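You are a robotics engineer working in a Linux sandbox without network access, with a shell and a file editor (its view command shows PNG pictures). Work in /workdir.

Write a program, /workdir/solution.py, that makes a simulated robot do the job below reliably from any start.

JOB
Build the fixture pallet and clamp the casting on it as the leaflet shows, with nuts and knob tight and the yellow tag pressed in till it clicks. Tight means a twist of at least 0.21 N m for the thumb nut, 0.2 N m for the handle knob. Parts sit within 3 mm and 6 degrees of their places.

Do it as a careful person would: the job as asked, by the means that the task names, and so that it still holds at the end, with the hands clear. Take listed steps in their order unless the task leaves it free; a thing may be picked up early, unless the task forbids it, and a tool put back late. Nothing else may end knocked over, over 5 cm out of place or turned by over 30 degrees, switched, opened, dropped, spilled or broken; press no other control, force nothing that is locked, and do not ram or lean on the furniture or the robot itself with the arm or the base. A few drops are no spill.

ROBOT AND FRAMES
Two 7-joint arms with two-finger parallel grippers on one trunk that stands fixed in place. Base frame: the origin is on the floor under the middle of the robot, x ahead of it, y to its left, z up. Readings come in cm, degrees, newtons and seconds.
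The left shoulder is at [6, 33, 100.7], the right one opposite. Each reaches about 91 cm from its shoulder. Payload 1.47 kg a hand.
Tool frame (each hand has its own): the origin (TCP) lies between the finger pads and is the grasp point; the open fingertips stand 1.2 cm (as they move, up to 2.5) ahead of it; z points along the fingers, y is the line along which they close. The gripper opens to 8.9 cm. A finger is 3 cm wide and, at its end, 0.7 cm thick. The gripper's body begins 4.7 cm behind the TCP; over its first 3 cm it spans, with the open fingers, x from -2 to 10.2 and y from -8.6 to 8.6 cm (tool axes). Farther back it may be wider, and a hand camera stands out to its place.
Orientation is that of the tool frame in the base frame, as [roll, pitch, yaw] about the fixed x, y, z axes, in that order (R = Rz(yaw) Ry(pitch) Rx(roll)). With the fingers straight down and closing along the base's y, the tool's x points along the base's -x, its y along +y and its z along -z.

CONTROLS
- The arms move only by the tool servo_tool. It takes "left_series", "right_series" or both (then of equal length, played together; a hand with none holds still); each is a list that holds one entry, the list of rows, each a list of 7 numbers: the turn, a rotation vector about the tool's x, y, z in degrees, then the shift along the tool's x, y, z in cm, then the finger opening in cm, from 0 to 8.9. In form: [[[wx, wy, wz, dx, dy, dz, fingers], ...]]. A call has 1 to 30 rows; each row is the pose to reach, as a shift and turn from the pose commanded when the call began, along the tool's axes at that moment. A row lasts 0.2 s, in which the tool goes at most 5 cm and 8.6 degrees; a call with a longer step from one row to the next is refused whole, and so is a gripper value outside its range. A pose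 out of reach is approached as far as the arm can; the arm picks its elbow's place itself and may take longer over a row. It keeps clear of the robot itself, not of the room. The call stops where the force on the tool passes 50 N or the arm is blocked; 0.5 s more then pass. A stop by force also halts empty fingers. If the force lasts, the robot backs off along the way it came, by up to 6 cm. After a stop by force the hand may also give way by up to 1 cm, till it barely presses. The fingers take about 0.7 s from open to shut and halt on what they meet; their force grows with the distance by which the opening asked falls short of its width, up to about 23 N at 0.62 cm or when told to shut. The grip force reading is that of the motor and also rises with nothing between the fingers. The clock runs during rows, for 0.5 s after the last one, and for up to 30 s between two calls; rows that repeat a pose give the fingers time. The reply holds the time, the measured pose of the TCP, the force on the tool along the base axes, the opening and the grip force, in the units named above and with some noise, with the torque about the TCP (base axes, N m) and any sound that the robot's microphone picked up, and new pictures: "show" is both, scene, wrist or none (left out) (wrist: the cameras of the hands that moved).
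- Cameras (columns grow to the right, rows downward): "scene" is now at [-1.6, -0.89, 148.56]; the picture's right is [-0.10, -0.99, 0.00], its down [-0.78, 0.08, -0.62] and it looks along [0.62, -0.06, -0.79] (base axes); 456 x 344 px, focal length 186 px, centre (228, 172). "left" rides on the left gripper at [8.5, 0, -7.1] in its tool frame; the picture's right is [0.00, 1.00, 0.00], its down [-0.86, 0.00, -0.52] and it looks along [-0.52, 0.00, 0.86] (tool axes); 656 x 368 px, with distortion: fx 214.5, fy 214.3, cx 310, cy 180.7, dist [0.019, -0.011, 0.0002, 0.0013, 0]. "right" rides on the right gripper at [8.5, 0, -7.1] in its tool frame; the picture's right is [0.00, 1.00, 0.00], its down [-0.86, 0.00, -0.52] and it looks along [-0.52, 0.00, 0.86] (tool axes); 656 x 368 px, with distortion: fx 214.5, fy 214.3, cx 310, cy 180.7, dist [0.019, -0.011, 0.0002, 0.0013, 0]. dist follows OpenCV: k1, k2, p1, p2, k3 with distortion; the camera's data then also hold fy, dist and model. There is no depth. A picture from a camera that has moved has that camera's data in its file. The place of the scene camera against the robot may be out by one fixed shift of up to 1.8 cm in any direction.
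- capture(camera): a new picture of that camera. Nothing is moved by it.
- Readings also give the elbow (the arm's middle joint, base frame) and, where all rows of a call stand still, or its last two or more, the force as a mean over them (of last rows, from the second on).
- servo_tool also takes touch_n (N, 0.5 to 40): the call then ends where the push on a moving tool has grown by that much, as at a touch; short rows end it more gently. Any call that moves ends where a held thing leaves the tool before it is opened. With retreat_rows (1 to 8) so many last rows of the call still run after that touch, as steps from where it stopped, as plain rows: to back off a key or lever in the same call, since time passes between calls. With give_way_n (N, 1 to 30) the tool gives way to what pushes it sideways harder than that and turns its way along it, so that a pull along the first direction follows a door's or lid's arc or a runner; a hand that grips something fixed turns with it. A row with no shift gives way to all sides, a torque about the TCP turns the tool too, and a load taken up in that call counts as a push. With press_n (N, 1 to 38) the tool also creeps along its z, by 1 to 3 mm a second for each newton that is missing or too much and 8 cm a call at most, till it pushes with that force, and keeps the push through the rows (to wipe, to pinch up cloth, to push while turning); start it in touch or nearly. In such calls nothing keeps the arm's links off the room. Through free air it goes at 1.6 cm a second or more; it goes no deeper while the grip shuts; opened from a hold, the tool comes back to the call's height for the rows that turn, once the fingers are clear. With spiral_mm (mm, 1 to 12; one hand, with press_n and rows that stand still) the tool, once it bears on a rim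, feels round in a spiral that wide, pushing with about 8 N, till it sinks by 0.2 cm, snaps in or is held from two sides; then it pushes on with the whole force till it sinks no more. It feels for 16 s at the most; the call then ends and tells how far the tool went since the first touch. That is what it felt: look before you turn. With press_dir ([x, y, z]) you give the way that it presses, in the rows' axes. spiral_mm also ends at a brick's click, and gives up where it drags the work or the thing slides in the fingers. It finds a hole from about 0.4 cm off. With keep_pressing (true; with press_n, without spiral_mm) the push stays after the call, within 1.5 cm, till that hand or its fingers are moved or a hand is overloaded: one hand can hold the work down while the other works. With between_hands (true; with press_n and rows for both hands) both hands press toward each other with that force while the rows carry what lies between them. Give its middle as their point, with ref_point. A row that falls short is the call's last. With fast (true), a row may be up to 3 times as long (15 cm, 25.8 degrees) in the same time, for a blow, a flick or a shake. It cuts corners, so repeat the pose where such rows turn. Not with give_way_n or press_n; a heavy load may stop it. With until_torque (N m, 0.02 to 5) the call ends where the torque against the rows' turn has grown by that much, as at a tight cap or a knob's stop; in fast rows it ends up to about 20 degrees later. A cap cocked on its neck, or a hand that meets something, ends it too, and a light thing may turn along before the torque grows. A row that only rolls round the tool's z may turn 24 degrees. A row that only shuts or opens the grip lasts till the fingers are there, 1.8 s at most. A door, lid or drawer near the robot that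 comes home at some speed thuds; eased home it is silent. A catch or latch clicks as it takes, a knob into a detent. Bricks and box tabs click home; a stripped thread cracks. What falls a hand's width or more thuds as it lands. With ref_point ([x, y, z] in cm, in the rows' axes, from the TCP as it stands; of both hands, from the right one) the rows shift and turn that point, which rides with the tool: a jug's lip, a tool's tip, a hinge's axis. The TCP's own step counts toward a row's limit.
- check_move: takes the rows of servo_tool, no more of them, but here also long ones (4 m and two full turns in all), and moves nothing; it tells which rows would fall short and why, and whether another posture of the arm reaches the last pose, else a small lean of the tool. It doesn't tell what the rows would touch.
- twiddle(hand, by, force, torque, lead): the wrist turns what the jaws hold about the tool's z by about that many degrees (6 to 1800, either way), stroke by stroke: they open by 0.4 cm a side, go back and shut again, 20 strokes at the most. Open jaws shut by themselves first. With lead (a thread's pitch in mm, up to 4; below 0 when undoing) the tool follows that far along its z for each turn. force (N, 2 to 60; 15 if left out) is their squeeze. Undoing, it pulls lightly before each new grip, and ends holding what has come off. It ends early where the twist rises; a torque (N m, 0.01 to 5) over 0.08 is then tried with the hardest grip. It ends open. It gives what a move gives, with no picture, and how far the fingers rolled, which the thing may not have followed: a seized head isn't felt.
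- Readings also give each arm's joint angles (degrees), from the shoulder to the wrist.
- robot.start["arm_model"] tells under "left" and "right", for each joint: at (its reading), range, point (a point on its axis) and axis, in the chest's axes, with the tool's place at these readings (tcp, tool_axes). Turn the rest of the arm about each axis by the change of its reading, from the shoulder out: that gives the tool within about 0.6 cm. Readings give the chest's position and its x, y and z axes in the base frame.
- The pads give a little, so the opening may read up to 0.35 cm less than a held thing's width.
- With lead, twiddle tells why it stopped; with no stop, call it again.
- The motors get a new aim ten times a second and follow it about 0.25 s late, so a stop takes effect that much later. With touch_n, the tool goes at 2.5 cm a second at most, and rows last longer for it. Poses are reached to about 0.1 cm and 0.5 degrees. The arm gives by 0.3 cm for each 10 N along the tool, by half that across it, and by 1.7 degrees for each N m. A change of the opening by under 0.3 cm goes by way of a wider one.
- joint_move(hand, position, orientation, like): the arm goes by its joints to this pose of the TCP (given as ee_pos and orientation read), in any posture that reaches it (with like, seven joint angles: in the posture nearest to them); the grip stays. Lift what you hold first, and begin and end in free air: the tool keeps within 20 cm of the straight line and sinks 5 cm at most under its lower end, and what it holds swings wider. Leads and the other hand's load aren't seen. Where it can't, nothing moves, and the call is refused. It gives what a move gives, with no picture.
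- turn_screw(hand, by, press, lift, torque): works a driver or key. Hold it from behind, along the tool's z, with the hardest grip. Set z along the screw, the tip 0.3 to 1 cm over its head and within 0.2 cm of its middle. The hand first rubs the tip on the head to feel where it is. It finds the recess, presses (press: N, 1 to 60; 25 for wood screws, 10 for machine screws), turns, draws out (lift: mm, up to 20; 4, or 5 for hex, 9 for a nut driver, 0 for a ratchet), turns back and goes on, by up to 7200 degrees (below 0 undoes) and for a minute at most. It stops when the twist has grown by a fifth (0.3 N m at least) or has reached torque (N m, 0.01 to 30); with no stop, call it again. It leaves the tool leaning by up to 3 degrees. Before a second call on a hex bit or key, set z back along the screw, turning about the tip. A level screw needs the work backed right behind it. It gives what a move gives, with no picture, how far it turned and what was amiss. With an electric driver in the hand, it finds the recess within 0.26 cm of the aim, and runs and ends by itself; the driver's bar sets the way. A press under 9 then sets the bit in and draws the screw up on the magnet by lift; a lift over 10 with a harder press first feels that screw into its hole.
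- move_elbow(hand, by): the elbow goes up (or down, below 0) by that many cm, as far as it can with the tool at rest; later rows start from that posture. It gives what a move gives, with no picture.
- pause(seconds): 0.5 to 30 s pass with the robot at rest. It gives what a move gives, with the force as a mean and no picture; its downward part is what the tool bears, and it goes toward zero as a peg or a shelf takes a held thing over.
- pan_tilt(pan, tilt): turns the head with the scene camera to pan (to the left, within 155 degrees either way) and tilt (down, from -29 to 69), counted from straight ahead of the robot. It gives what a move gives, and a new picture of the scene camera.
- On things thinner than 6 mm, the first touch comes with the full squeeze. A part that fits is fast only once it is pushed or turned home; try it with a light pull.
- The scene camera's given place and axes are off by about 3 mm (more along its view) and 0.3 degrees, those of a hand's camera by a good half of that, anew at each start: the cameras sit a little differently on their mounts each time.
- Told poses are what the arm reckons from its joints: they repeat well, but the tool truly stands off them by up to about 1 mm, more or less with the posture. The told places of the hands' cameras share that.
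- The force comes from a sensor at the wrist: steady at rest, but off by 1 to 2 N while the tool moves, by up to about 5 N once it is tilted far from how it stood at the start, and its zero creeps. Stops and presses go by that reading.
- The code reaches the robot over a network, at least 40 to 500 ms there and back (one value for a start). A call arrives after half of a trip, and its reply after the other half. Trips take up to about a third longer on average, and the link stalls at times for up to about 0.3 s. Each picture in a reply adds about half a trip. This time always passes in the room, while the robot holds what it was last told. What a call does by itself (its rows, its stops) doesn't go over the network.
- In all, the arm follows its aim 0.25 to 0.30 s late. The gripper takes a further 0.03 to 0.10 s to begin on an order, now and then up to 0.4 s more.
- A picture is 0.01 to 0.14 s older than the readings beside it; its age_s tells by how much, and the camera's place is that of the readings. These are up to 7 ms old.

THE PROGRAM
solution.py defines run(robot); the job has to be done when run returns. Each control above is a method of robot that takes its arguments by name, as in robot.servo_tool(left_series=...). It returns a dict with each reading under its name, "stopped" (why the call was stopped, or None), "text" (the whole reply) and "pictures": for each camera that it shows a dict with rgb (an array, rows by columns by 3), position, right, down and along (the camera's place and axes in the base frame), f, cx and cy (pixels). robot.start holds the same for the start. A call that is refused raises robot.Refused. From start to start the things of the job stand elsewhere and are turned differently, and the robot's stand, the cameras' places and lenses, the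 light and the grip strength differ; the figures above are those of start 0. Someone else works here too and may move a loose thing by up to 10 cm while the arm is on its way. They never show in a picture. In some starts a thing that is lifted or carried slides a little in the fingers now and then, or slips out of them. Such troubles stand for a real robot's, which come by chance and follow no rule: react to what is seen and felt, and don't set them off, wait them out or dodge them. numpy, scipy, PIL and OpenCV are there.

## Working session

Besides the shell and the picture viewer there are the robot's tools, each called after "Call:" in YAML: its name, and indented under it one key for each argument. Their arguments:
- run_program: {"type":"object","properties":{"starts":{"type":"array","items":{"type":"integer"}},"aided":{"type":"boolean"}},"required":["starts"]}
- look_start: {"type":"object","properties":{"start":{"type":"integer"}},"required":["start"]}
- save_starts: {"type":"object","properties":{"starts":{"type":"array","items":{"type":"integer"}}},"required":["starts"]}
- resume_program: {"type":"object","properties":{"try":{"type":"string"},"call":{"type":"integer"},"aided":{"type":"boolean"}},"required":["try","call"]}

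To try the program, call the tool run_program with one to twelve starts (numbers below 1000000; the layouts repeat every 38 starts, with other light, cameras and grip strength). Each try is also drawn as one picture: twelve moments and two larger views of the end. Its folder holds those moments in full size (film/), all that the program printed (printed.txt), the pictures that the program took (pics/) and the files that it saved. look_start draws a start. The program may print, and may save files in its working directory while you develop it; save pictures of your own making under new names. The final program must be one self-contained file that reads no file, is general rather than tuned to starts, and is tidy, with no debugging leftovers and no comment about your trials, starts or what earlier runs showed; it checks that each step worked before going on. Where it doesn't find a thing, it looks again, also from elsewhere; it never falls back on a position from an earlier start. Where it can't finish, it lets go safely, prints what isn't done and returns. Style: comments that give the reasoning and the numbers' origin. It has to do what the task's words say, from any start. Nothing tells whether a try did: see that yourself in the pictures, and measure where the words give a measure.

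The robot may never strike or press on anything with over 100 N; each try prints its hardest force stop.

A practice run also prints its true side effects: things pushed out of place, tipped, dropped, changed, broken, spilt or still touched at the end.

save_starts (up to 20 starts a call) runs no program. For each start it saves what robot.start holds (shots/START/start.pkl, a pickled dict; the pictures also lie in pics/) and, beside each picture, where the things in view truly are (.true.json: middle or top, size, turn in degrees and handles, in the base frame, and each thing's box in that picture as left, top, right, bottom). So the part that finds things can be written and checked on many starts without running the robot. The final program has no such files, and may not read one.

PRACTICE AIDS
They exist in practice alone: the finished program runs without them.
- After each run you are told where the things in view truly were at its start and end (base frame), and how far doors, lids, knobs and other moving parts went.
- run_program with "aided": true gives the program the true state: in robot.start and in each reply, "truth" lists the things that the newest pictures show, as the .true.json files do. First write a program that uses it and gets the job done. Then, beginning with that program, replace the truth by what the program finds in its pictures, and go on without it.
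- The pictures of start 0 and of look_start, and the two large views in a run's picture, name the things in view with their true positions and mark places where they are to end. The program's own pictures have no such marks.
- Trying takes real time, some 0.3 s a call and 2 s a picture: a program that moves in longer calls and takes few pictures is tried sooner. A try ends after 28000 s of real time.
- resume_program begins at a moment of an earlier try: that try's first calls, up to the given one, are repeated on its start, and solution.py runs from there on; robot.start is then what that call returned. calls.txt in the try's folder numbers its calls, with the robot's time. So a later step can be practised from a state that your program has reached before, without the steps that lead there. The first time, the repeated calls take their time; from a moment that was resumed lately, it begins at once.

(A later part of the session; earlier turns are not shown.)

```bash
cd /workdir && cat src/6_arm* src/7_plan*
```

```text
# ---------------------------------------------------------------- the arms

SHOULDERS = {'left': np.array([6, 33, 100.7]), 'right': np.array([6, -33, 100.7])}
DOWN = np.diag([-1., 1., -1.])      # the tool pointing straight down
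OPEN = 8.9


class Mishap(Exception):
    """Something went wrong that looking again and another try may mend."""


def posture(side, T):
    """For tool poses, with the elbow up: the wrist's distance from the shoulder, its bend and its roll.

    The lengths are those of robot.start['arm_model']: upper arm 35.1, forearm 29.8 (cranked by 12.7 degrees),
    and the tool 24.7 ahead of the wrist and 7.6 beside it.
    """
    z = T[..., :3, 2]
    flange = T[..., :3, 3] - 24.7 * z - SHOULDERS[side]
    beside = unit((flange + 20 * z) * (1, 1, 0))
    for _ in range(6):
        wrist = flange - 7.6 * beside
        distance = np.linalg.norm(wrist, axis=-1, keepdims=True)
        corner = np.arccos(np.clip((35.1 ** 2 + distance ** 2 - 29.8 ** 2) / (2 * 35.1 * distance), -1, 1))
        slope = np.arcsin(wrist[..., 2:] / distance) - corner - np.radians(12.7)
        forearm = unit(wrist * (1, 1, 0)) * np.cos(slope) + Z * np.sin(slope)
        beside = unit(forearm - np.sum(forearm * z, -1, keepdims=True) * z)
    return distance[..., 0], angle(forearm, z), bearing(np.einsum('...i,...ij->...j', beside, T[..., :3, :3]))


def strain(side, T):
    """0 for easy tool poses, rising towards the stretched arm, the straight wrist and the roll's stops; inf beyond."""
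    distance, bend, roll = posture(side, T)
    behind = T[..., 0, 3] - 24.7 * T[..., 0, 2]      # how far the wrist stays from the trunk
    possible = (distance < 63) & (distance > 17) & (bend > 18) & (bend < 150) & (abs(roll) < 166) & (behind > 20)
    cost = 1.5 * ramp(distance, 58, 63) ** 2 + ramp(-bend, -38, -18) ** 2 + 0.5 * ramp(abs(roll), 130, 166) ** 2 \
        + ramp(-distance, -24, -17) + ramp(-behind, -26, -20)
    return np.where(possible, cost, np.inf)


def reaching(side, place, lean, roll):
    """Tool axes that lean outwards from the shoulder; at a roll of 0 the camera is on the far side."""
    outwards = bearing(place - SHOULDERS[side])
    return turn(Z * outwards) @ turn(np.multiply.outer(lean, -Y)) @ turn(np.multiply.outer(np.add(roll, 180), Z)) @ DOWN


def raised(T, by):
    return pose(T[..., :3, 3] + np.multiply.outer(by, Z), T[..., :3, :3])


def difference(a, b):
    """The distance and the angle between poses."""
    cosine = (np.sum(a[..., :3, :3] * b[..., :3, :3], (-1, -2)) - 1) / 2
    return np.linalg.norm(a[..., :3, 3] - b[..., :3, 3], axis=-1), np.degrees(np.arccos(np.clip(cosine, -1, 1)))


def paced(waypoints, step=4.5, swing=8.0, ease=True):
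    """One pose a row along the waypoints, at most step and swing apart; with ease it starts and ends slowly."""
    waypoints = np.array(waypoints)
    distance, turned = difference(waypoints[:-1], waypoints[1:])
    times = np.r_[0, np.cumsum(np.maximum(distance / step, turned / swing) + 1e-6)]
    shares = np.ones(int(np.ceil(times[-1] + (1.2 if ease and times[-1] > 0.4 else 0))))
    shares[[0, -1]] = 0.4 if ease else 1
    when = np.minimum(np.cumsum(shares) / shares.sum() * times[-1], times[-1])
    places = np.transpose([np.interp(when, times, waypoints[:, i, 3]) for i in range(3)])
    return pose(places, Slerp(times, Rotation.from_matrix(waypoints[:, :3, :3]))(when).as_matrix())


def follow(paths, **options):
    """Moves arms together, each along its poses, in as few calls as the limits on rows allow."""
    length = max(map(len, paths.values()))
    paths = {arm: np.concatenate([path, path[[-1] * (length - len(path))]]) for arm, path in paths.items()}
    show, done = options.pop('show', 'none'), 0
    while done < length:
        rows = {arm: arm.rows(path[done:done + 30]) for arm, path in paths.items()}
        # Towards half a turn, rotation vectors run faster than the tool turns.
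        steps = np.max([np.linalg.norm(np.diff(r[:, :3], axis=0), axis=1) for r in rows.values()], 0)
        count = 1 + np.argmax(np.r_[steps, 9] > 8.5)
        reply = next(iter(paths)).robot.servo_tool(
            **{arm.side + '_series': [r[:count].tolist()] for arm, r in rows.items()},
            show=show if done + count == length else 'none', **options)
        for arm, path in paths.items():
            arm.read(reply)
            if not reply['stopped']:
                arm.aim = path[done + count - 1]
            elif 'touch_n' in options or 'until_torque' in options:     # the aim stays on the way, as far as the tool got
                way = paced([arm.aim, *path[done:done + count]], 0.02, 0.3, False)
                arm.aim = way[np.dot((1, 0.03), difference(way, arm.at)).argmin()]
            else:
                arm.aim = arm.at
        if reply['stopped']:
            break
        done += count
    return reply


class Arm:
    """at is the tool's measured pose and aim the pose last asked for; they differ where the tool bears on something."""

    def __init__(self, robot, side):
        self.robot, self.side = robot, side
        self.mount, self.error = np.eye(4), np.zeros(3)     # from the calibration
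        self.opening = OPEN
        self.held = self.hold = self.width = None           # the thing in the hand, its pose in the tool frame, the gap
        self.heard = ''
        self.read(robot.start)
        self.aim = self.at

    def read(self, reply):
        place, orientation, self.force, self.torque, self.gap, joints = (
            np.array(reply[f'{self.side}_{name}'], float)
            for name in ('ee_pos', 'orientation', 'force', 'torque', 'finger_gap', 'joint angles'))
        self.at = pose(place - self.error, Rotation.from_euler('xyz', orientation, degrees=True).as_matrix())
        self.roll = joints[6] if self.side == 'left' else -joints[6]
        self.reply = reply
        self.heard += ' '.join(line for line in reply['text'].lower().splitlines() if 'click' in line or 'crack' in line)

    def rows(self, poses):
        local = inverse(self.aim) @ poses
        return np.c_[turn_of(local[:, :3, :3]), local[:, :3, 3], np.full(len(poses), self.opening)]

    def view(self):
        """The picture of the last reply, or a new one."""
        pictures = self.reply.get('pictures') or {}
        picture = pictures.get(self.side) or self.robot.capture(camera=self.side)['pictures'][self.side]
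        view = View(picture, self.mount, float(self.gap))
        view.told[:3, 3] -= self.error
        return view

    def way_to(self, goal):
        """Poses about 2 cm apart from here to goal, turning the way round that the wrist's stops allow."""
        ends = np.array([self.at, goal])
        leans = align(-Z, ends[:, :3, 2])
        yaws = bearing((turn(-leans) @ ends[:, :3, :3] @ DOWN)[:, :, 0])
        swept = np.diff(bearing(ends[:, :3, 3] - SHOULDERS[self.side]))[0] + posture(self.side, goal)[2] - self.roll
        yaws[1] = yaws[0] + swept + wrap(yaws[1] - yaws[0] - swept)
        t = np.linspace(0, 1, 2 + int(max(difference(*ends)[0] / 2, abs(yaws[1] - yaws[0]) / 6, difference(*ends)[1] / 4)))
        mix = np.c_[1 - t, t]
        return pose(mix @ ends[:, :3, 3], turn(mix @ leans) @ turn(np.outer(mix @ yaws, Z)) @ DOWN)

    def line(self, goal, step=3.0, swing=8.0, **options):
        """Straight to goal, starting from the pose last asked for. Tells whether it was stopped."""
        return bool(follow({self: paced([self.aim, goal], step, swing, 'touch_n' not in options)}, **options)['stopped'])

    def settle(self, goal, within=0.03):
        """In free air: brings the measured pose to goal, since the servo falls short by up to 0.1 cm and 0.5 degrees."""
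        for _ in range(3):
            distance, turned = difference(self.at, goal)
            self.aim = self.at
            if distance < within and turned < 8 * within:
                return
            if self.line(goal, 1.5, 4.0):
                raise Mishap(f'the {self.side} hand met something')
        if difference(self.at, goal)[0] > 0.25:
            raise Mishap(f'the {self.side} arm does not get there')

    def grip(self, opening, **options):
        self.opening = opening
        follow({self: np.array([self.aim])}, **options)

    def lower(self, height, force=5, step=0.3):
        """Lowers the tool to that height or till it bears on something; returns how far above the height it stays.

        The moving sensor gives false touches, and a chamfer first feels like a stop. So it goes on, from where it
        was pushed aside to, for as long as it gains depth.
        """
        for tries in range(8):
            before = self.at[2, 3]
            place = self.at[:2, 3] if tries else self.aim[:2, 3]
            stopped = self.line(pose((*place, height - 0.08), self.aim[:3, :3]), step, touch_n=force)
            if not stopped or self.at[2, 3] < height + 0.1 or before - self.at[2, 3] < 0.06:
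                break
        return self.at[2, 3] - height

    def swivel(self, middle, degrees, sink=0.0, pace=24.0, **options):
        """Turns the tool clockwise about the vertical through middle. Returns how far it got, and whether it was stopped."""
        start = self.aim
        if angle(start[:3, 2], -Z) < 0.7 and np.linalg.norm((start[:3, 3] - middle)[:2]) < 0.02 and not sink:
            # Rows that only roll may be three times as long as others.
            angles, roll = np.linspace(0, degrees, 1 + int(np.ceil(abs(degrees) / pace)))[1:], self.roll
            rows = [[0, 0, float(a), 0, 0, 0, self.opening] for a in angles]
            self.read(self.robot.servo_tool(**{self.side + '_series': [rows]}, **options))
            turned = roll - self.roll if self.reply['stopped'] else degrees
            self.aim = start @ spin(Z, turned)
        else:
            shares = np.linspace(0, 1, 1 + int(np.ceil(abs(degrees) / min(pace, 8))))[1:]
            path = pose(middle - np.outer(shares, sink * Z)) @ spin(Z, -degrees * shares) @ pose(-middle) @ start
            follow({self: path}, **options)
            turned = degrees * shares[difference(path, self.aim)[1].argmin()]
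        return turned, bool(self.reply['stopped'])


# ---------------------------------------------------------------- ways to hold and move a part

RIM = spin(Z, 18) @ pose((9.55, 0, 0)) @ spin(Z, -90)      # the casting's wall midway between two lugs, y pointing out
# Where the pads may press: a frame whose y is the closing line, the width there, and the stretch along its z.
HANDLES = {
    POST: [(pose(), 2.1, -1.7, 3.3)],
    TAG: [(pose(), 2.4, -0.25, 0.85)],
    DATUM: [(pose(), 1.8, -1.6, -0.1)],
    PILLAR: [(pose(), 3.55, -2.3, 2.3)],
    SPIGOT: [(pose(), 3.4, 0.25, 1.45), (pose(), 7.9, -1.45, -0.3)],
    NUT: [(pose(), 2.75, -0.2, 0.8)],
    BLOCK: [(pose(), 4.8, -1.1, 1.1)],
    KNOB: [(pose(), 2.7, -0.2, 1.15)],
    SLEEVE: [(pose(), 1.8, -4.45, 4.45)],
    CASTING: [(RIM, 1.6, -0.6, 1.7), (RIM @ spin(Z, 180), 1.6, -0.6, 1.7)],
    FINGER: [(spin(Z, a), 4.8 if a % 180 else 1.8, -0.5, 0.5) for a in (0, 90, 180, 270)],
    WASHER: [(pose(), 2.3, -0.25, 0.25)],
}
REVERSIBLE = (PILLAR, SLEEVE, WASHER, FINGER, BLOCK)       # the same either way up
SAGGING = RIM @ spin(X, -17) @ inverse(RIM)     # the casting hangs down by about 17 degrees from a grip on its rim
CLEARANCE = 0.35    # between each open pad and the part, at the least; twice that where there is room
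HOP = 2.5           # what it costs to put a part down and grip it anew, against a cost of about 1 for an awkward pose
SIDES = list(SHOULDERS)


@functools.cache
def hand_points(width, opening, step=2.6):
    """Points on the hand as it closes from opening to width: on the pads' edges, and step apart on the rest."""
    boxes = np.array([gripper_boxes(opening), gripper_boxes(width)])
    boxes = np.stack([boxes[:, :, 0].min(0), boxes[:, :, 1].max(0)], 1)
    pads = [p[(np.isclose(p, low) | np.isclose(p, high)).sum(1) > 1]
            for low, high in boxes[[0, 1, 2, 5, 6, 7]] for p in [box_points(low, high, 0.8)]]
    rest = [box_points(low, high, step * (1.3 if high[2] < -14 else 1)) for low, high in boxes[[3, 4, *range(8, len(boxes))]]]
    return [np.vstack(points).astype(np.float32) for points in (pads, rest)]


@functools.cache
def grips(shape):
    """All useful tool poses in the part's frame, with the width gripped and a cost that falls as the hold gets firmer.

    The tool may be pitched about the closing line, and the pads may sit off the middle to get by a neighbour.
    """
    poses, widths, costs = [], [], []
    for frame, width, low, high in HANDLES[shape]:
        tip, half = fingertip(width), (high - low) / 2
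        pitches = [0] if shape is CASTING else np.arange(-90, 91, 15) if shape in REVERSIBLE else np.arange(-180, 180, 15)
        asides = [0] if shape is CASTING else np.arange(-3, 4) * 0.6 if half > 2 else np.arange(-2, 3) * 0.5
        pitch, aside, depth = grid(pitches, asides, np.arange(min(0.1, 1.5 - half), max(1.4, half), 0.3 if half > 1 else 0.2)).T
        T = pose(Z * (low + half), turn(np.outer(pitch, Y)) @ DOWN) @ pose(np.c_[aside, 0 * aside, depth - tip])
        x, _, z = np.moveaxis(apply(inverse(T), np.outer(span(low, high, 0.05), Z)), -1, 0)
        inward = np.minimum.reduce([tip - z, 4.3 - tip + z, 1.6 - abs(x), 0.7 * (1.2 + tip - z - abs(x))])
        touching, safely = ((inward > margin).mean(1) * 2 * half for margin in (0.05, 0.4))
        T = frame @ T
        free = ~shape.holds(apply(T, np.vstack(hand_points(width + 0.5, width + 0.5))), 0.1).any(1)
        good = (touching >= min(1.3 * half, 1.6)) & (free | (shape is CASTING))
        poses += list(T[good])
        widths += [width] * good.sum()
        costs += list((2.4 * np.maximum(1 - (touching + safely) / 2 / min(2 * half, 3.4), 0) ** 1.5 + 0.35 * abs(aside))[good])
    return np.array(poses), np.array(widths), np.array(costs)


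def variants(shape, T):
    """The poses in which the part looks the same as at T. For a tilted round part one of them has its y level."""
    if shape.round:
        level = np.cross(Z, T[:3, 2]) if abs(T[2, 2]) < 0.9999 else np.cross(T[:3, 2], X)
        T = pose(T[:3, 3], np.transpose([np.cross(unit(level), T[:3, 2]), unit(level), T[:3, 2]]))
    poses = T @ spin(Z, np.arange(0, 360, 15 if shape.round else RESTS[shape][0][1]))
    return np.concatenate([poses, poses @ spin(X, 180)]) if shape in REVERSIBLE else poses


class Obstacles:
    """A height map. What clears it at a pose also clears it all the way straight up."""

    def __init__(self, heights):
        self.heights, self.widened = heights, {}

    def top(self, points, width):
        """The highest thing within width of each point."""
        if width not in self.widened:
            disc = cv2.getStructuringElement(cv2.MORPH_ELLIPSE, (2 * round(width / CELL) + 1,) * 2)
            self.widened[width] = cv2.dilate(self.heights, disc).ravel()
        i, j = (points[..., 0] / CELL + 0.5).astype(np.int32), (points[..., 1] / CELL + 100 / CELL + 0.5).astype(np.int32)
        return self.widened[width].take(i * self.heights.shape[1] + j, mode='clip')

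    def room(self, tools, points, width):
        points = apply(tools.astype(np.float32), points)
        return (points[..., 2] - self.top(points, width)).min(-1)

    def cost(self, tools, width):
        """0 where the hand has room to spare, more where it is tight, inf where it would touch."""
        cost = np.zeros(len(tools))
        pads, coarse = hand_points(width, width + 2 * CLEARANCE)
        fine = hand_points(width, width + 2 * CLEARANCE, 1.3)[1]
        # The room asked for sideways also bridges the gaps between the points.
        for few, spare, many, beside, below in ((pads, 0.8, pads, 0.2, 0.12), (coarse, 2.0, fine, 0.6, 0.4)):
            for chunk in np.array_split(np.flatnonzero(np.isfinite(cost)), len(cost) // 1000 + 1):
                tight = chunk[self.room(tools[chunk], few, spare) < below + 0.08]
                cost[tight] += np.where(self.room(tools[tight], few, beside) < below, np.inf, 0.4)
                tight = tight[np.isfinite(cost[tight])] if many is not few else tight[:0]
                cost[tight[self.room(tools[tight], many, beside) < below]] = np.inf
        return cost

    def lifts(self, tools, opening, load=None):
        """By how much each pose has to rise for the hand and its load to travel freely.

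        That is 2 cm clear all round, and always over a standing sleeve, in case something was moved unseen.
        """
        points = np.vstack(hand_points(opening, opening) + ([] if load is None else [load]))
        points = apply(tools, points)
        return np.maximum(np.maximum(self.top(points, 2.4), TABLE + 9) + 2 - points[..., 2], 0).max(-1)


def handling(shape, poses, obstacles, lift, usable=True):
    """What it costs [arm, pose, grip] to have the hand on a part at each of the poses, and lift higher up."""
    holds, widths, _ = grips(shape)
    upright, askew = -poses[:, 2, :3] @ holds[:, :3, 2].T, abs(poses[:, 2, :3] @ holds[:, :3, 1].T)
    # The hand comes straight down with a finger on either side, so the closing line has to be about level.
    p, g = np.nonzero((upright > np.cos(np.radians(62))) & (askew < 0.36) & usable)
    tools = poses[p] @ holds[g]
    cost = np.array([np.maximum(strain(side, tools), strain(side, raised(tools, lift))) for side in SIDES])
    cost += 0.7 * (angle(tools[:, :3, 2], -Z) / 45) ** 1.5 + 3 * askew[p, g]
    for width in set(widths):
        some = np.flatnonzero(np.isfinite(cost).any(0) & (widths[g] == width))
        cost[:, some] += obstacles.cost(tools[some], width)
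    table = np.full((2, len(poses), len(holds)), np.inf, np.float32)
    table[:, p, g] = cost
    return table


def room_to_turn(table):
    """For a table over a round part's variants: through how many of them each hold can go on clockwise."""
    free = np.isfinite(table)
    return np.cumprod([np.roll(free, k, 1) for k in range(table.shape[1])], 0).sum(0) - 1


class Plan:
    """One pick and place: which hand takes which thing how, and where it puts it."""

    def __init__(self, cost, thing, side, start, grip, goal, final):
        holds, widths, _ = grips(thing.shape)
        self.cost, self.thing, self.side, self.goal, self.final = cost, thing, side, goal, final
        self.grasp, self.hold, self.width = start @ holds[grip], inverse(holds[grip]), widths[grip]


class Planner:
    """Finds the cheapest way to bring a part to a seat, if need be by way of free spots where it is gripped anew."""

    def __init__(self, world, arms, shape, seat, lift, screwed=False):
        self.world, self.arms, self.shape = world, arms, shape
        self.seat, self.lift, self.screwed = seat, lift, screwed
        if seat is not None:
            self.goals = variants(shape, seat)
            # The casting is level only if the hand leans by as much as it sags.
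            sag = SAGGING if shape is CASTING else np.eye(4)
            self.at_goal = handling(shape, self.goals @ sag, Obstacles(world.heights()), lift)
            if screwed:     # the thread has to catch before the fingers can let go
                room = room_to_turn(self.at_goal)
                self.at_goal += np.where(room < 4, np.inf, 1.5 * np.maximum(1 - room / 16, 0))

    def at_start(self, thing):
        starts = variants(self.shape, thing.pose)
        table = handling(self.shape, starts, Obstacles(self.world.heights([thing])), 11)
        for k, side in enumerate(SIDES):    # other things being equal, the hand stays as it is
            p, g = np.nonzero(np.isfinite(table[k]))
            distance, turned = difference(starts[p] @ grips(self.shape)[0][g], self.arms[side].at)
            table[k, p, g] += 0.3 * ramp(turned, 0, 60) + turned / 900 + distance / 300
        return starts, table + grips(self.shape)[2]

    def direct(self, thing):
        starts, table = self.at_start(thing)
        # A nut that was found leaning may sit askew in the fingers, and would then not take the thread.
        total = table + self.at_goal.min(1, keepdims=True) + (2 * HOP if thing.leaning and self.screwed else 0)
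        k, p, g = np.unravel_index(total.argmin(), total.shape)
        return Plan(total.min(), thing, SIDES[k], starts[p], g, self.goals[self.at_goal[k, :, g].argmin()], True)

    def spots(self, thing, count=7):
        """Free level places for the part, spread out, that are easy for both arms."""
        world, obstacles = self.world, Obstacles(self.world.heights([thing]))
        places = apply(world.pallet, grid(span(-22, 15, 1.5), span(-50, 50, 1.5), [0]))
        places[:, 2] = world.floor(places)
        size = round(self.shape.radius + 0.8, 1)
        rims = places[:, None] + circle(size, 0, 8)
        good = world.on_table(places, size + 2) & (places[:, 2] < PLATE - 1) & (np.ptp(world.floor(rims), axis=1) < 0.1)
        good &= obstacles.top(places, size) < places[:, 2] + 0.1
        if world.rack is not None:
            good &= np.linalg.norm(places[:, None, :2] - world.on_rack(RACK_HOLES)[:, :2], axis=2).min(1) > size + 0.5
        if thing.pose is not None and self.seat is None:
            good &= np.linalg.norm(places - thing.place, axis=1) > 10
        places = places[good]
        away = np.array([np.linalg.norm((places - shoulder)[:, :2], axis=1) for shoulder in SHOULDERS.values()])
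        cost = ramp(away.max(0), 60, 90) * 3 + ramp(-away.min(0), -36, -24)
        cost += sum(0.4 * (obstacles.top(places, width) > places[:, 2] + 2) for width in (4.0, 6.0))
        chosen = []
        while len(chosen) < count and np.isfinite(cost).any():
            chosen.append(places[cost.argmin()])
            cost[np.linalg.norm(places - chosen[-1], axis=1) < 7] = np.inf
        return chosen, obstacles

    def roundabout(self, thing):
        """The first move of the best way with up to two stops; without a seat, just a move to a free spot."""
        shape, grip_costs = self.shape, grips(self.shape)[2]
        starts, table = self.at_start(thing)
        spots, obstacles = self.spots(thing)
        rests = [UPRIGHT] if shape not in (SLEEVE, POST, DATUM) or thing.pose[2, 2] > 0.9 else []
        if abs(thing.pose[2, 2]) < 0.9 or (thing.pose[2, 2] < 0 and shape not in REVERSIBLE) or shape in (POST, DATUM, SLEEVE):
            rests += [turn(Z * yaw) @ LYING for yaw in range(0, 360, 45) if shape.round and shape not in (SPIGOT, WASHER)]
        stops = [variants(shape, raised(pose(spot, axes), -(shape.surface @ axes.T)[:, 2].min())) for spot in spots for axes in rests]
        if not stops or not np.isfinite(table).any():
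            return Plan(np.inf, thing, SIDES[0], starts[0], 0, None, False)
        to_go = self.at_goal.min(1) if self.seat is not None else np.full((2, len(grip_costs)), np.inf)
        usable = np.isfinite(table).any((0, 1)) | np.isfinite(to_go).any(0)
        usable &= grip_costs <= np.percentile(grip_costs[usable], 60) + 0.2
        at_stops = handling(shape, np.concatenate(stops), obstacles, 11, usable).reshape(2, len(stops), len(starts), -1)
        best = at_stops.min(2)
        # Standing on a thin stem is shaky.
        extra = HOP + np.array([1.5 * (shape in (POST, DATUM, SLEEVE) and stop[0, 2, 2] > 0.9) for stop in stops])
        values = extra + (best + (to_go + grip_costs)[:, None]).min((0, 2)) if self.seat is not None else extra
        onward = (best + values[:, None]).min(1)
        values = np.minimum(values, extra + (best + (onward + grip_costs)[:, None]).min((0, 2)))
        onward = best + values[:, None]
        total = table + onward.min(1, keepdims=True)
        k, p, g = np.unravel_index(total.argmin(), total.shape)
        stop = onward[k, :, g].argmin()
        return Plan(total.min(), thing, SIDES[k], starts[p], g, stops[stop][at_stops[k, stop, :, g].argmin()], False)

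    def best(self, things):
        plans = [self.direct(thing) for thing in things] if self.seat is not None else []
        if min([plan.cost for plan in plans] + [np.inf]) > HOP + 2:
            plans += [self.roundabout(thing) for thing in things]
        return min(plans, key=lambda plan: plan.cost)
```

```bash
cd /workdir && cat src/8_job*
```

```text
# ---------------------------------------------------------------- the leaflet's steps

class Step:
    """One part to fit: its seat in the pallet's frame, and how far above the seat it first meets its bush or stud."""

    def __init__(self, shape, guide, bottom, yaw=0.0, hole=0.0):
        self.shape, self.entry = shape, guide[2] - bottom
        self.seat = pose((guide[0], guide[1], bottom - shape.low)) @ spin(Z, yaw) @ pose((-hole, 0, 0))
        self.screwed = shape in (NUT, KNOB)
        self.lift = max(self.entry + 3, 13.6 - bottom)      # it has to get over the clamp studs
        self.drop = 0.35 if shape is WASHER else 0.0        # the pads reach below a washer


# Each part's bottom is the top of the one under it. The far posts go first, while the near ones are not yet in the way.
STEPS = ([Step(POST, bush, -1.1) for bush in BUSHES[:4]]
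         + [Step(TAG, BUSHES[5], -0.6), Step(DATUM, BUSHES[4], -1.1)]
         + [Step(PILLAR, CENTRE_STUD, 0), Step(SPIGOT, CENTRE_STUD, 4.6), Step(NUT, CENTRE_STUD, 7.5)]
         + [Step(BLOCK, HANDLE_STUD, TONGUE, 90), Step(KNOB, HANDLE_STUD, TONGUE + 2.2)]
         + [Step(SLEEVE, stud, 0) for stud in CLAMP_STUDS]
         + [Step(CASTING, CENTRE_STUD, 5.5, 90)]
         + [Step(FINGER, stud, 8.9, bearing(-stud), -1.1) for stud in CLAMP_STUDS]
         + [Step(WASHER, stud, 9.9) for stud in CLAMP_STUDS]
         + [Step(NUT, stud, 10.4) for stud in CLAMP_STUDS])

# The survey: each camera's x and y from the pallet's middle, and the tool's lean and roll. The pictures overlap all
# over the table and show the pallet from three sides for the calibration.
SURVEY = {'left': [(-5, 46, 0, 0), (5, 44, 25, 0), (-5, 26, 0, 0), (6, 14, 20, 0), (-4, 2, 0, -80), (-4, 8, 0, 70),
                   (-10, 34, 0, 50), (-14, 42, 0, -20), (5, 34, 25, 0)],
          'right': [(-5, -50, 0, 0), (6, -50, 25, 0), (6, -33, 25, 0), (-5, -32, 0, 0), (-16, -42, 0, -50), (-5, -24, 0, 50),
                    (7, -14, 25, 0), (-6, -6, 0, -70), (-6, 0, 0, 80)]}
PARKED = {'left': pose((36, 46, 108), turn(Z * 180) @ DOWN), 'right': pose((36, -46, 108), turn(Z * 180) @ DOWN)}
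SIGHT = np.array([-0.515, 0, 0.857])    # where a hand's camera looks, in the tool frame
PITCH = 0.11                            # of the threads, as the nuts were seen to sink
TWIST = 0.3                             # N m: 0.21 is asked; the rest covers the torque sensor's error
# Where to try next when a part stands on the rim: rings about as close as the fit is loose.
PECKS = np.vstack([np.zeros((1, 3))] + [circle(0.08 * k, 0, 6 * k) for k in (1, 2, 3)])


class Job:
    def __init__(self, robot):
        self.robot, self.world = robot, None
        self.arms = {side: Arm(robot, side) for side in SIDES}

    # ---------------------------------------------------------------- getting about

    def obstacles(self, *without):
        return Obstacles(self.world.heights(without))

    def above(self, arm, tool):
        """The pose over tool from which the hand, with what it holds, can travel freely."""
        load = apply(arm.hold, arm.held.shape.surface[::3]) if arm.held else None
        return raised(tool, self.obstacles().lifts(tool[None], arm.opening, load)[0])

    def travel(self, arm, goal, **options):
        """Takes a hand up, across and down to goal, once the other hand is out of the way."""
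        for other in self.arms.values():
            if other is not arm and difference(other.at, PARKED[other.side])[0] > 3:
                self.fly(other, PARKED[other.side])
        self.fly(arm, goal, **options)

    def fly(self, arm, goal, **options):
        way = arm.way_to(goal)
        load = apply(arm.hold, arm.held.shape.surface[::3]) if arm.held else None
        need = way[:, 2, 3] + self.obstacles().lifts(way, arm.opening, load)
        # The way climbs gently and has a single crest, so that cutting its corners costs no clearance.
        along = np.linalg.norm(way[:, :2, 3] - way[0, :2, 3], axis=1)
        need = (need - 0.6 * abs(along[:, None] - along)).max(1)
        way[:, 2, 3] = np.minimum(np.maximum.accumulate(need), np.maximum.accumulate(need[::-1])[::-1])
        pace = 0.55 if arm.held and arm.held.shape is CASTING else 1.0
        legs = [paced(leg, step * pace, 8 * pace) for leg, step in (([arm.at, way[0]], 3), (way, 4.5), ([way[-1], goal], 2.5))]
        arm.aim = arm.at
        # The last pose is held for a row: a picture is older than its readings.
        if follow({arm: np.concatenate(legs + [[goal]])}, **options)['stopped']:
            raise Mishap(f'the {arm.side} hand was stopped on its way')

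    def withdraw(self, arm):
        """Straight up into free air."""
        arm.line(self.above(arm, arm.aim))

    # ---------------------------------------------------------------- looking

    def sweep(self, pallet):
        """Both cameras' pictures of the whole table, from 29 cm above it."""
        views = {side: [] for side in SIDES}
        for stations in zip(*SURVEY.values()):
            paths = {}
            for (side, arm), (x, y, lean, roll) in zip(self.arms.items(), stations):
                eye = np.r_[pallet[:2, 3] + (x, y), 103]
                axes = reaching(side, eye, lean, roll)
                goals = pose(eye - axes @ CAMERA - np.outer(np.arange(30), unit((eye - SHOULDERS[side]) * (1, 1, 0))), axes)
                goal = goals[np.argmax(posture(side, goals)[0] < 62)]       # drawn in till it is within reach
                arm.aim, paths[arm] = arm.at, np.concatenate([paced(arm.way_to(goal)), [goal]])
            follow(paths, show='wrist')
            for side, arm in self.arms.items():
                views[side].append(arm.view())
        return views

    def survey(self):
        """Finds the pallet, the cameras' true mounts, the rack, the leaflet and the parts."""
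        follow({arm: paced(arm.way_to(PARKED[side])) for side, arm in self.arms.items()})
        for pan in (0, 12, -12):
            scene = View(self.robot.pan_tilt(pan=pan, tilt=48)['pictures']['scene'])
            rough = rough_pallet(scene)
            if rough is not None:
                views = self.sweep(rough)
                pallet, errors, sightings = calibrate(views, rough)
                if sightings >= 6:
                    break
        else:
            raise Mishap('the pallet is not to be seen')
        scene.told[:3, 3] += pallet[:3, 3] - rough[:3, 3]
        for side, arm in self.arms.items():
            arm.mount, arm.error = views[side][0].mount, errors[side]
            arm.read(arm.reply)
            for view in views[side]:
                view.told[:3, 3] -= arm.error
        views = views['left'] + views['right']
        self.world = World(pallet)
        self.world.find_rack(views)
        self.world.find_leaflet(views, scene)
        self.world.identify(self.world.things, views)
        note('survey', pallet[:3, 3], bearing(pallet[:3, 0]), errors, sightings, self.world)  # dev

    def survey_again(self):
        for arm in self.arms.values():
            self.fly(arm, PARKED[arm.side])
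        views = sum(self.sweep(self.world.pallet).values(), [])
        self.world.find_rack(views)
        self.world.identify([thing for thing in self.world.things if not thing.placed], views)
        note('survey again', self.world)  # dev

    def look_at(self, place, seen=(), distance=17):
        """A picture of a place, from a side that differs from those already seen."""
        choices, obstacles = [], self.obstacles()
        lean, roll = grid((0, 20, 40), np.arange(-150, 151, 30)).T
        for side, arm in self.arms.items():
            axes = reaching(side, place, lean, roll)
            tools = pose(place - axes @ (CAMERA + distance * SIGHT), axes)
            tools = raised(tools, obstacles.lifts(tools, OPEN))
            eyes = apply(tools, [CAMERA])[:, 0]
            far, turned = difference(tools, arm.at)
            cost = strain(side, tools) + far / 25 + turned / 180 + np.linalg.norm(eyes - place, axis=1) / 8 \
                + ramp(angle(eyes - place, Z), 35, 70) * 3
            cost += 4 * ramp(-np.min([angle(eyes - place, v.eye - place) for v in seen] + [90 + 0 * cost], 0), -45, 0)
            sight = place + (eyes - place)[:, None] * np.linspace(0.25, 0.9, 12)[:, None]
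            cost += 3 * (sight[..., 2] < obstacles.top(sight, 0.8)).any(1)
            choices.append((cost.min(), side, tools[cost.argmin()]))
        cost, side, tool = min(choices, key=lambda choice: choice[0])
        if not np.isfinite(cost):
            raise Mishap('a place is out of sight')
        self.travel(self.arms[side], tool, show='wrist')
        return self.arms[side].view()

    def seek(self, thing, place, views=()):
        """Looks for a thing that was moved or dropped near place; if it isn't there, all over the table."""
        views = list(views)
        for _ in range(2):
            views.append(self.look_at(place, views, 27))
            self.world.identify([thing], views, place, 16)
            note('seek', thing)  # dev
            if thing.merit > 0.75 * SURE[thing.shape]:
                return
        self.survey_again()

    def confirm(self, thing, view):
        """Corrects a thing's pose from a close picture; one in doubt is also seen from another side."""
        world, shape, place = self.world, thing.shape, thing.place
        world.hide([view], world.others(thing))
        T, score = world.refine(shape, thing.pose, [view], 0.25)
        snap(f'look {score:.2f} was {thing.merit:.2f} {T[:3, 3] - place}', shape, T, view)  # dev
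        stayed = np.linalg.norm(T[:3, 3] - place) < 0.7 and score > max(0.5 * thing.merit, 0.2)
        if stayed and (thing.checked or abs(T[2, 2]) > 0.999 and world.sure(Thing(shape, T, score + 0.08))):
            thing.pose, thing.checked = thing.pose if thing.leaning else T, True
        else:
            views = [view, self.look_at(place, [view])]
            world.identify([thing], views, place, 3)
            note('second look', thing)  # dev
            [snap(f'second {thing.merit:.2f}', shape, thing.pose, v) for v in views if thing.pose is not None]  # dev
            thing.checked = thing.merit > 0.55 * SURE[shape]
            if not thing.checked:
                self.seek(thing, place, views)
        self.notice(view, thing)

    def notice(self, view, known):
        """Follows up other loose things that the picture no longer shows where they were."""
        world = self.world
        for thing in world.others(known):
            if thing.placed or thing.shape is CASTING or np.linalg.norm(view.eye - thing.place) > 28:
                continue
            world.hide([view], world.others(thing))
            if view.sees(apply(thing.pose, thing.shape.surface[::5])).all() and \
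                    world.refine(thing.shape, thing.pose, [view], 0.2)[1] < 0.3 * thing.merit:
                found = world.search(thing.shape, [view], world.others(thing), thing.place, 12, count=1)
                note('notice', thing, found[:1])  # dev
                if found and found[0].merit > 0.9 * SURE[thing.shape]:
                    thing.pose, thing.merit, thing.leaning, thing.checked = found[0].pose, found[0].merit, False, False

    def feel_hold(self, arm, view, sideways, down, pitch):
        """Corrects how the part sits in the fingers, which leave it free only in the plane of the pads.

        One picture hardly tells a slide down from one sideways, so each freedom has a likely size; a larger change
        is believed only if it fits clearly better.
        """
        shape, start = arm.held.shape, arm.at @ arm.hold
        level = unit(np.cross(arm.at[:3, 1], Z))
        axes = np.transpose([level, arm.at[:3, 1], np.cross(level, arm.at[:3, 1])])

        def doubt(T):
            shift = (T[:, :3, 3] - start[:3, 3]) @ axes
            change = np.c_[shift[:, 0] / sideways, shift[:, 2] / down, difference(T, start)[1] / pitch]
            return 0.05 * (1 - np.exp(-change ** 2 / 4)).sum(1)

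        T, score = max((fit(shape, start, [view], reach, axes, 8, doubt, True) for reach in
                        ((sideways, 0, down, 0, pitch, 0), (0.25, 0, 0.5, 0, 7, 0))), key=lambda result: result[1])
        snap(f'hold {score:.2f} {(T[:3, 3] - start[:3, 3]) @ axes} {turn_of(T[:3, :3] @ start[:3, :3].T) @ axes[:, 1]:.1f}', shape, T, view)  # dev
        if score > 0.15:
            arm.hold = inverse(arm.at) @ T

    def bush_offset(self, view, seat):
        """The arm's error at this posture, from how the bushes near the seat appear shifted."""
        shifts, weights = [np.zeros(3)], [0.1]
        for k, u, v in sight_bushes(view, self.world.pallet, 0.4):
            bush, ray = self.world.on_pallet(BUSHES[k]), view.pose[:3, :3] @ inverse(view.K) @ (u, v, 1)
            shifts.append(view.eye + ray * (bush[2] - view.eye[2]) / ray[2] - bush)
            weights.append(1 / (1 + np.linalg.norm((bush - seat[:3, 3])[:2]) / 3))
            note('  bush', k, shifts[-1], weights[-1])  # dev
        return np.average(shifts, 0, weights)

    # ---------------------------------------------------------------- taking and putting

    def fetch(self, planner, things):
        """Picks up the best of the things; returns the plan that it was picked up for."""
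        looked = None
        for _ in range(7):
            things = [thing for thing in things if thing.pose is not None]
            if not things:
                raise Mishap(f'no {planner.shape.name} is to be seen')
            plan = planner.best(things)
            note('plan', plan)  # dev
            if not np.isfinite(plan.cost):
                self.make_room(things)
                continue
            arm, thing = self.arms[plan.side], plan.thing
            arm.opening = OPEN
            hover = self.above(arm, plan.grasp)
            far, turned = difference(arm.at, hover)
            # A picture from where the hand now is cancels most of the arm's and the camera's errors.
            if looked == (thing, arm) and thing.checked and far < 6 and turned < 35:
                self.pick(arm, plan)
                return plan
            self.travel(arm, hover, show='wrist')
            self.confirm(thing, arm.view())
            looked = thing, arm
            things = [thing] if thing.checked else [t for t in self.world.things if t.shape is thing.shape and not t.placed]
        raise Mishap(f'the {planner.shape.name} does not hold still in the pictures')

    def make_room(self, things):
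        """Moves aside the neighbour that keeps the fingers from the things."""
        pairs = [(np.linalg.norm(other.place - thing.place) - other.shape.radius, thing, other) for thing in things
                 for other in self.world.others(thing) if not other.placed and other.shape is not CASTING]
        for distance, thing, other in sorted(pairs, key=lambda pair: pair[0]):
            planner = Planner(self.world, self.arms, other.shape, None, 0)
            if distance < 9 and np.isfinite(planner.best([other]).cost):
                self.set_down(self.fetch(planner, [other]))
                return
        raise Mishap(f'there is no way to grip the {things[0].shape.name}')

    def pick(self, arm, plan):
        thing, grasp = plan.thing, plan.grasp
        roomy = self.obstacles(thing).room(grasp[None], hand_points(plan.width, plan.width + 4 * CLEARANCE)[0], 0.2)[0] > 0.12
        arm.opening = min(plan.width + (4 if roomy else 2) * CLEARANCE, OPEN)
        # Quickly to 1 cm over whatever stands near the fingers, and from there by feel.
        near = raised(grasp, 1 - min(self.obstacles().room(grasp[None], hand_points(plan.width, OPEN)[0], 1.6)[0], -1))
        over = raised(near, max(arm.at[2, 3] - near[2, 3], 0))
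        arm.aim = arm.at
        follow({arm: np.concatenate([paced([arm.at, over]), [over], paced([over, near], 2.5)])})
        arm.settle(near, 0.05)
        if arm.lower(grasp[2, 3] + 0.08, 7, 0.5) > 0.3:
            thing.checked = False
            raise Mishap(f'the fingers met something on the way to the {thing.shape.name}')
        error = (inverse(arm.at) @ grasp)[:3, 3]
        arm.grip(0, show='wrist')
        note('gripped', arm.gap, error)  # dev
        if not -0.4 < arm.gap - plan.width < 0.3:
            arm.grip(min(max(plan.width, arm.gap) + 2 * CLEARANCE, OPEN))
            thing.checked = False
            raise Mishap(f'the fingers did not close well on the {thing.shape.name}')
        arm.held, arm.hold, arm.width = thing, pose(error * (1, 0, 1)) @ plan.hold, float(arm.gap)
        if thing.shape is CASTING:
            arm.hold = arm.hold @ inverse(SAGGING)
        else:
            self.feel_hold(arm, arm.view(), 0.1, 0.04, 6 if thing.leaning else 1)
        thing.pose, thing.checked = None, False
        # Slowly at first, since it may be on a pin or in a hole.
        arm.line(raised(arm.aim, {SLEEVE: 4, CASTING: 7}.get(thing.shape, 1.5)), 1.0)

    def still_held(self, arm):
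        if abs(arm.gap - arm.width) > 0.35:
            raise Mishap(f'the {arm.held.shape.name} slipped from the fingers')

    def carry(self, arm, goal, height):
        """Brings the held part to that height over goal and sees how it sits in the fingers now."""
        self.still_held(arm)
        self.travel(arm, raised(goal, height) @ inverse(arm.hold), show='wrist')
        self.still_held(arm)
        view = arm.view()
        if arm.held.shape is not CASTING:
            self.feel_hold(arm, view, 0.03, 0.08, 0.7)
            return view
        for reach in (0.7, 0.2):        # its sag changes as the hand leans to level it
            T, score = fit(CASTING, arm.at @ arm.hold, [view], np.array([1, 1, 1, 6, 6, 4]) * reach, rounds=12)
            snap(f'casting {score:.2f} {(T - arm.at @ arm.hold)[:3, 3]} {turn_of(T[:3, :3] @ (arm.at @ arm.hold)[:3, :3].T)}', CASTING, T, view)  # dev
            if score < 0.3:
                raise Mishap('the casting is not seen well in the hand')
            arm.hold = inverse(arm.at) @ T
            arm.aim = arm.at
            arm.line(raised(goal, height if reach > 0.5 else 4) @ inverse(arm.hold), 1.0, 2.5)
            arm.grip(0, show='wrist')
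            view = arm.view()
        arm.hold = inverse(arm.at) @ fit(CASTING, arm.at @ arm.hold, [view], (0.15, 0.15, 0.15, 1, 1, 1), rounds=10)[0]
        return view

    def let_go(self, arm, T):
        """Opens the fingers, leaving the part at T, and returns a picture of it from above."""
        thing, arm.held = arm.held, None
        thing.pose, thing.leaning = T, False
        arm.grip(min(arm.gap + 2 * CLEARANCE + 0.1, OPEN))
        self.withdraw(arm)
        arm.grip(OPEN, show='wrist')
        return arm.view()

    def set_down(self, plan):
        """Puts the held part on a free spot, to be gripped anew."""
        arm = self.arms[plan.side]
        self.carry(arm, plan.goal, 3)
        tool = plan.goal @ inverse(arm.hold)
        arm.settle(raised(tool, 0.6), 0.1)
        arm.lower(tool[2, 3] - 0.2, 4, 0.2)
        self.let_go(arm, pose((*(arm.at @ arm.hold)[:2, 3], plan.goal[2, 3]), plan.goal[:3, :3]))

    def insert(self, arm, step, seat):
        """Lowers the held part into its bush or onto its stud; returns how far above the seat it stays."""
        tool = seat @ inverse(arm.hold)
        arm.settle(raised(tool, step.entry + 0.35))
        caught = step.entry - (0.12 if step.screwed else 0.4)
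        for peck in PECKS @ turn(Z * bearing(tool[:3, 0])).T:
            if peck.any():
                up = raised(arm.aim, 0.25)
                follow({arm: np.array([up, pose((*(tool[:2, 3] + peck[:2]), up[2, 3]), tool[:3, :3])])})
            left = arm.lower(tool[2, 3] + step.drop, 5, 0.3 if step.entry < 2 else 0.5)
            note(f'  insert peck {peck[:2]} left {left:.2f} of {step.entry:.2f}', (arm.at - tool)[:2, 3], arm.force)  # dev
            self.still_held(arm)
            if left + step.drop < caught:
                return left if left < 0.2 or step.screwed else arm.lower(tool[2, 3] + step.drop, 12)
        raise Mishap(f'the {step.shape.name} does not go in')

    def click(self, arm, seat):
        """Presses the tag home, harder and harder till it is heard to click."""
        for force in (15, 25, 35):
            arm.lower((seat @ inverse(arm.hold))[2, 3] - 1.3, force, 0.15)
            note('  press', force, arm.at @ arm.hold[:, 3] - seat[:, 3], arm.heard)  # dev
            if 'click' in arm.heard:
                return
        note('the tag did not click')  # dev

    # ---------------------------------------------------------------- screwing

    def start_thread(self, arm, seat):
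        """Turns the held nut with a light push till a pull shows that the thread has caught."""
        middle = (arm.at @ arm.hold)[:3, 3]
        for _ in range(4):
            arc = pose(middle) @ spin(Z, -np.arange(10, 201, 10)) @ pose(-middle) @ arm.aim
            free = np.isfinite(strain(arm.side, arc) + self.obstacles().cost(arc, arm.width))
            degrees = max(10 * np.argmin(np.r_[free, False]), 50)
            arm.line(raised(arm.aim, -0.13))        # 4 N, by the arm's give
            turned, _ = arm.swivel(middle, degrees, PITCH * degrees / 360, until_torque=0.15)
            pushing = arm.force[2]
            arm.line(raised(arm.aim, 0.13))
            before = arm.force[2]
            arm.line(raised(arm.aim, 0.22))
            note(f'  thread turned {turned:.0f} push {pushing} then {before} pull {arm.force[2]}', arm.at @ arm.hold[:, 3] - seat[:, 3])  # dev
            self.still_held(arm)
            if before - arm.force[2] > 2.5:
                arm.line(raised(arm.aim, -0.22))
                return (arm.at @ arm.hold)[:3, 3]
            arm.swivel(middle, -turned)
            arm.lower(arm.at[2, 3] - 1, 4, 0.2)
        raise Mishap(f'the {arm.held.shape.name} does not take the thread')

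    def screwing_grip(self, thing, seat, arm):
        """The hand, its pose at the seat and the stroke that turn a nut fastest."""
        holds, _, costs = grips(thing.shape)
        poses = variants(thing.shape, seat)
        centred = np.linalg.norm(np.cross(holds[:, :3, 3] - Z * np.mean(HANDLES[thing.shape][0][2:]), holds[:, :3, 2]), axis=1) < 0.6
        table = handling(thing.shape, poses, self.obstacles(thing), 1.5, centred)
        stroke = 15 * room_to_turn(table)
        straight = (holds[:, 2, 2] < -0.999) & (abs(holds[:, 0, 3]) < 0.01)
        seconds = 360 * (0.4 / np.where(straight, 24, 8) + 4 / np.maximum(stroke, 1))       # for one turn
        cost = seconds / 8 + 0.3 * table + 2 * costs + 2 * (np.array(SIDES) != arm.side)[:, None, None]
        k, p, g = np.unravel_index(cost.argmin(), cost.shape)
        if not np.isfinite(cost.min()) or stroke[k, p, g] < 15:
            raise Mishap(f'there is no room to turn the {thing.shape.name}')
        return self.arms[SIDES[k]], poses[p] @ holds[g], stroke[k, p, g]

    def tighten(self, thing, seat, arm):
        """Runs a nut that has caught down its thread, stroke by stroke, till it resists with TWIST."""
        middle, height = thing.place.copy(), thing.place[2] - seat[2, 3]
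        width = HANDLES[thing.shape][0][1]
        former = arm
        arm, tool, stroke = self.screwing_grip(thing, pose((*middle[:2], seat[2, 3])), arm)
        note('screwing', arm.side, stroke, angle(tool[:3, 2], -Z), height)  # dev
        arm.opening = width + 2 * CLEARANCE + 0.1
        self.travel(arm, raised(tool, height + 2))
        arm.settle(raised(tool, height + 2))
        if arm.lower(tool[2, 3] + height + 0.08, 7, 0.5) > 0.3:
            raise Mishap(f'the fingers met something on the way to the {thing.shape.name}')
        arm.aim = pose((*tool[:2, 3], arm.aim[2, 3]), tool[:3, :3])
        total, tight = 0, False
        while not tight:
            if total > 360 * 16:
                raise Mishap(f'the {thing.shape.name} does not get tight')
            arm.grip(0)
            if abs(arm.gap - width) > 0.35:
                raise Mishap(f'the {thing.shape.name} is not on its stud')
            closed = arm.force  # dev
            turned, stopped = arm.swivel(middle, stroke, until_torque=0.12)
            note(f'  stroke {total:.0f}+{turned:.0f} {stopped} h {height:.2f}', closed, arm.force, arm.torque)  # dev
            stops = 0
            while stopped and stroke - turned > 10 and not tight:
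                more, stopped = arm.swivel(middle, min(stroke - turned, 120), pace=5, until_torque=TWIST)
                turned, stops = turned + more, stops + stopped
                note(f'   slow +{more:.0f} {stopped}', arm.force, arm.torque, arm.heard)  # dev
                tight = stops == 2
            total += turned
            arm.grip(width + 2 * CLEARANCE + 0.1)
            if not tight:
                sink = min(height, PITCH * turned / 360)
                arm.swivel(middle, -turned)
                arm.line(raised(arm.aim, -sink)) if sink > 0.01 else None
                height -= sink
        thing.pose = seat
        self.withdraw(arm)
        arm.grip(OPEN, show='wrist')
        return arm.view()

    # ---------------------------------------------------------------- the job

    def seated(self, thing, step, seat, view):
        """Makes sure from pictures that the part is on its seat; returns how far above it stands, or None if it's gone."""
        views = [view]
        for _ in range(2):
            self.world.hide(views, [other for other in self.world.others(thing) if other.pose[2, 3] > seat[2, 3]
                                    or np.linalg.norm((other.place - seat[:3, 3])[:2]) > 3])
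            reach = (0.06, 0.06, 0.2, 0, 0, 0 if step.shape.round else 3)
            T, score = max((fit(step.shape, raised(seat, up), views, reach, rounds=6) for up in span(0, step.entry, 0.8)),
                           key=lambda result: result[1] - 0.05 * (result[0][2, 3] > seat[2, 3] + 0.3))
            snap(f'seated {score:.2f} {(T - seat)[:3, 3]} {difference(T, seat)[1]:.1f}', step.shape, T, views[-1])  # dev
            if score > 0.55 * SURE[step.shape] and T[2, 3] < seat[2, 3] + 0.3:
                break
            if len(views) == 1:
                views.append(self.look_at(seat[:3, 3], views))
        return T[2, 3] - seat[2, 3] if score > 0.4 * SURE[step.shape] else None

    def fit_part(self, step):
        world = self.world
        seat = world.pallet @ step.seat
        planner = Planner(world, self.arms, step.shape, raised(seat, step.drop), step.lift, step.screwed)
        things = [thing for thing in world.things if thing.shape is step.shape and not thing.placed]
        if all(thing.pose is None for thing in things):
            self.survey_again()
        for _ in range(5):
            plan = self.fetch(planner, things)
            if plan.final:
                break
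            self.set_down(plan)
            things = [plan.thing]
        else:
            raise Mishap(f'the {step.shape.name} does not come to lie well')
        arm, thing = self.arms[plan.side], plan.thing
        goal = raised(plan.goal, -step.drop)
        view = self.carry(arm, goal, 7.5 if step.shape is CASTING else step.entry + (3.5 if step.entry < 2 else 2))
        if step.seat[2, 3] + step.shape.low < 0 and step.shape is not BLOCK:
            goal = pose(self.bush_offset(view, goal)) @ goal
        left = self.insert(arm, step, goal)
        if step.shape is TAG:
            self.click(arm, goal)
        if step.screwed:
            middle = self.start_thread(arm, goal)
            thing.pose, arm.held = pose(middle), None
            arm.grip(arm.gap + 2 * CLEARANCE + 0.1)
            view = self.tighten(thing, seat, arm)
        else:
            view = self.let_go(arm, seat)
        proud = self.seated(thing, step, seat, view)
        note('fitted', step.shape.name, left, proud)  # dev
        thing.placed = True

    def recover(self):
        """After a mishap: the hands go up, and what they hold is put down or, if it has fallen, looked for."""
        for arm in self.arms.values():
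            arm.aim = arm.at
            self.withdraw(arm)
            thing = arm.held
            if thing and abs(arm.gap - arm.width) < 0.35:
                self.put_aside(arm)
            arm.held = None
            arm.grip(OPEN)
            if thing and thing.pose is None:
                self.seek(thing, np.r_[arm.at[:2, 3], TABLE + 2])

    def put_aside(self, arm):
        thing = arm.held
        spots, _ = Planner(self.world, self.arms, thing.shape, None, 0).spots(thing, 20)
        now = arm.at @ arm.hold
        goals = self.world.settled(thing.shape, pose(np.reshape(spots, (-1, 3)), now[:3, :3]))
        tools = goals @ inverse(arm.hold)
        cost = strain(arm.side, raised(tools, 8)) + self.obstacles().cost(tools, arm.width) + difference(tools, arm.at)[0] / 30
        if len(cost) and np.isfinite(cost.min()):
            self.set_down(Plan(0, thing, arm.side, now, 0, goals[cost.argmin()], False))


def run(robot):
    job, left = Job(robot), list(STEPS)
    begin(job, left)  # dev
    try:
        job.survey()
        while left:
            for attempt in range(5):
                try:
                    if attempt:
                        job.recover()
                    job.fit_part(left[0])
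                    break
                except (Mishap, robot.Refused) as mishap:
                    print(f'{left[0].shape.name}: {mishap}')
                    note('MISHAP', mishap)  # dev
            else:
                raise Mishap('giving up')
            left.pop(0)
    except (Mishap, robot.Refused) as mishap:
        print(f'Stopped: {mishap}. Not done:', ', '.join(step.shape.name for step in left))
    for arm in job.arms.values():
        job.fly(arm, PARKED[arm.side])
```

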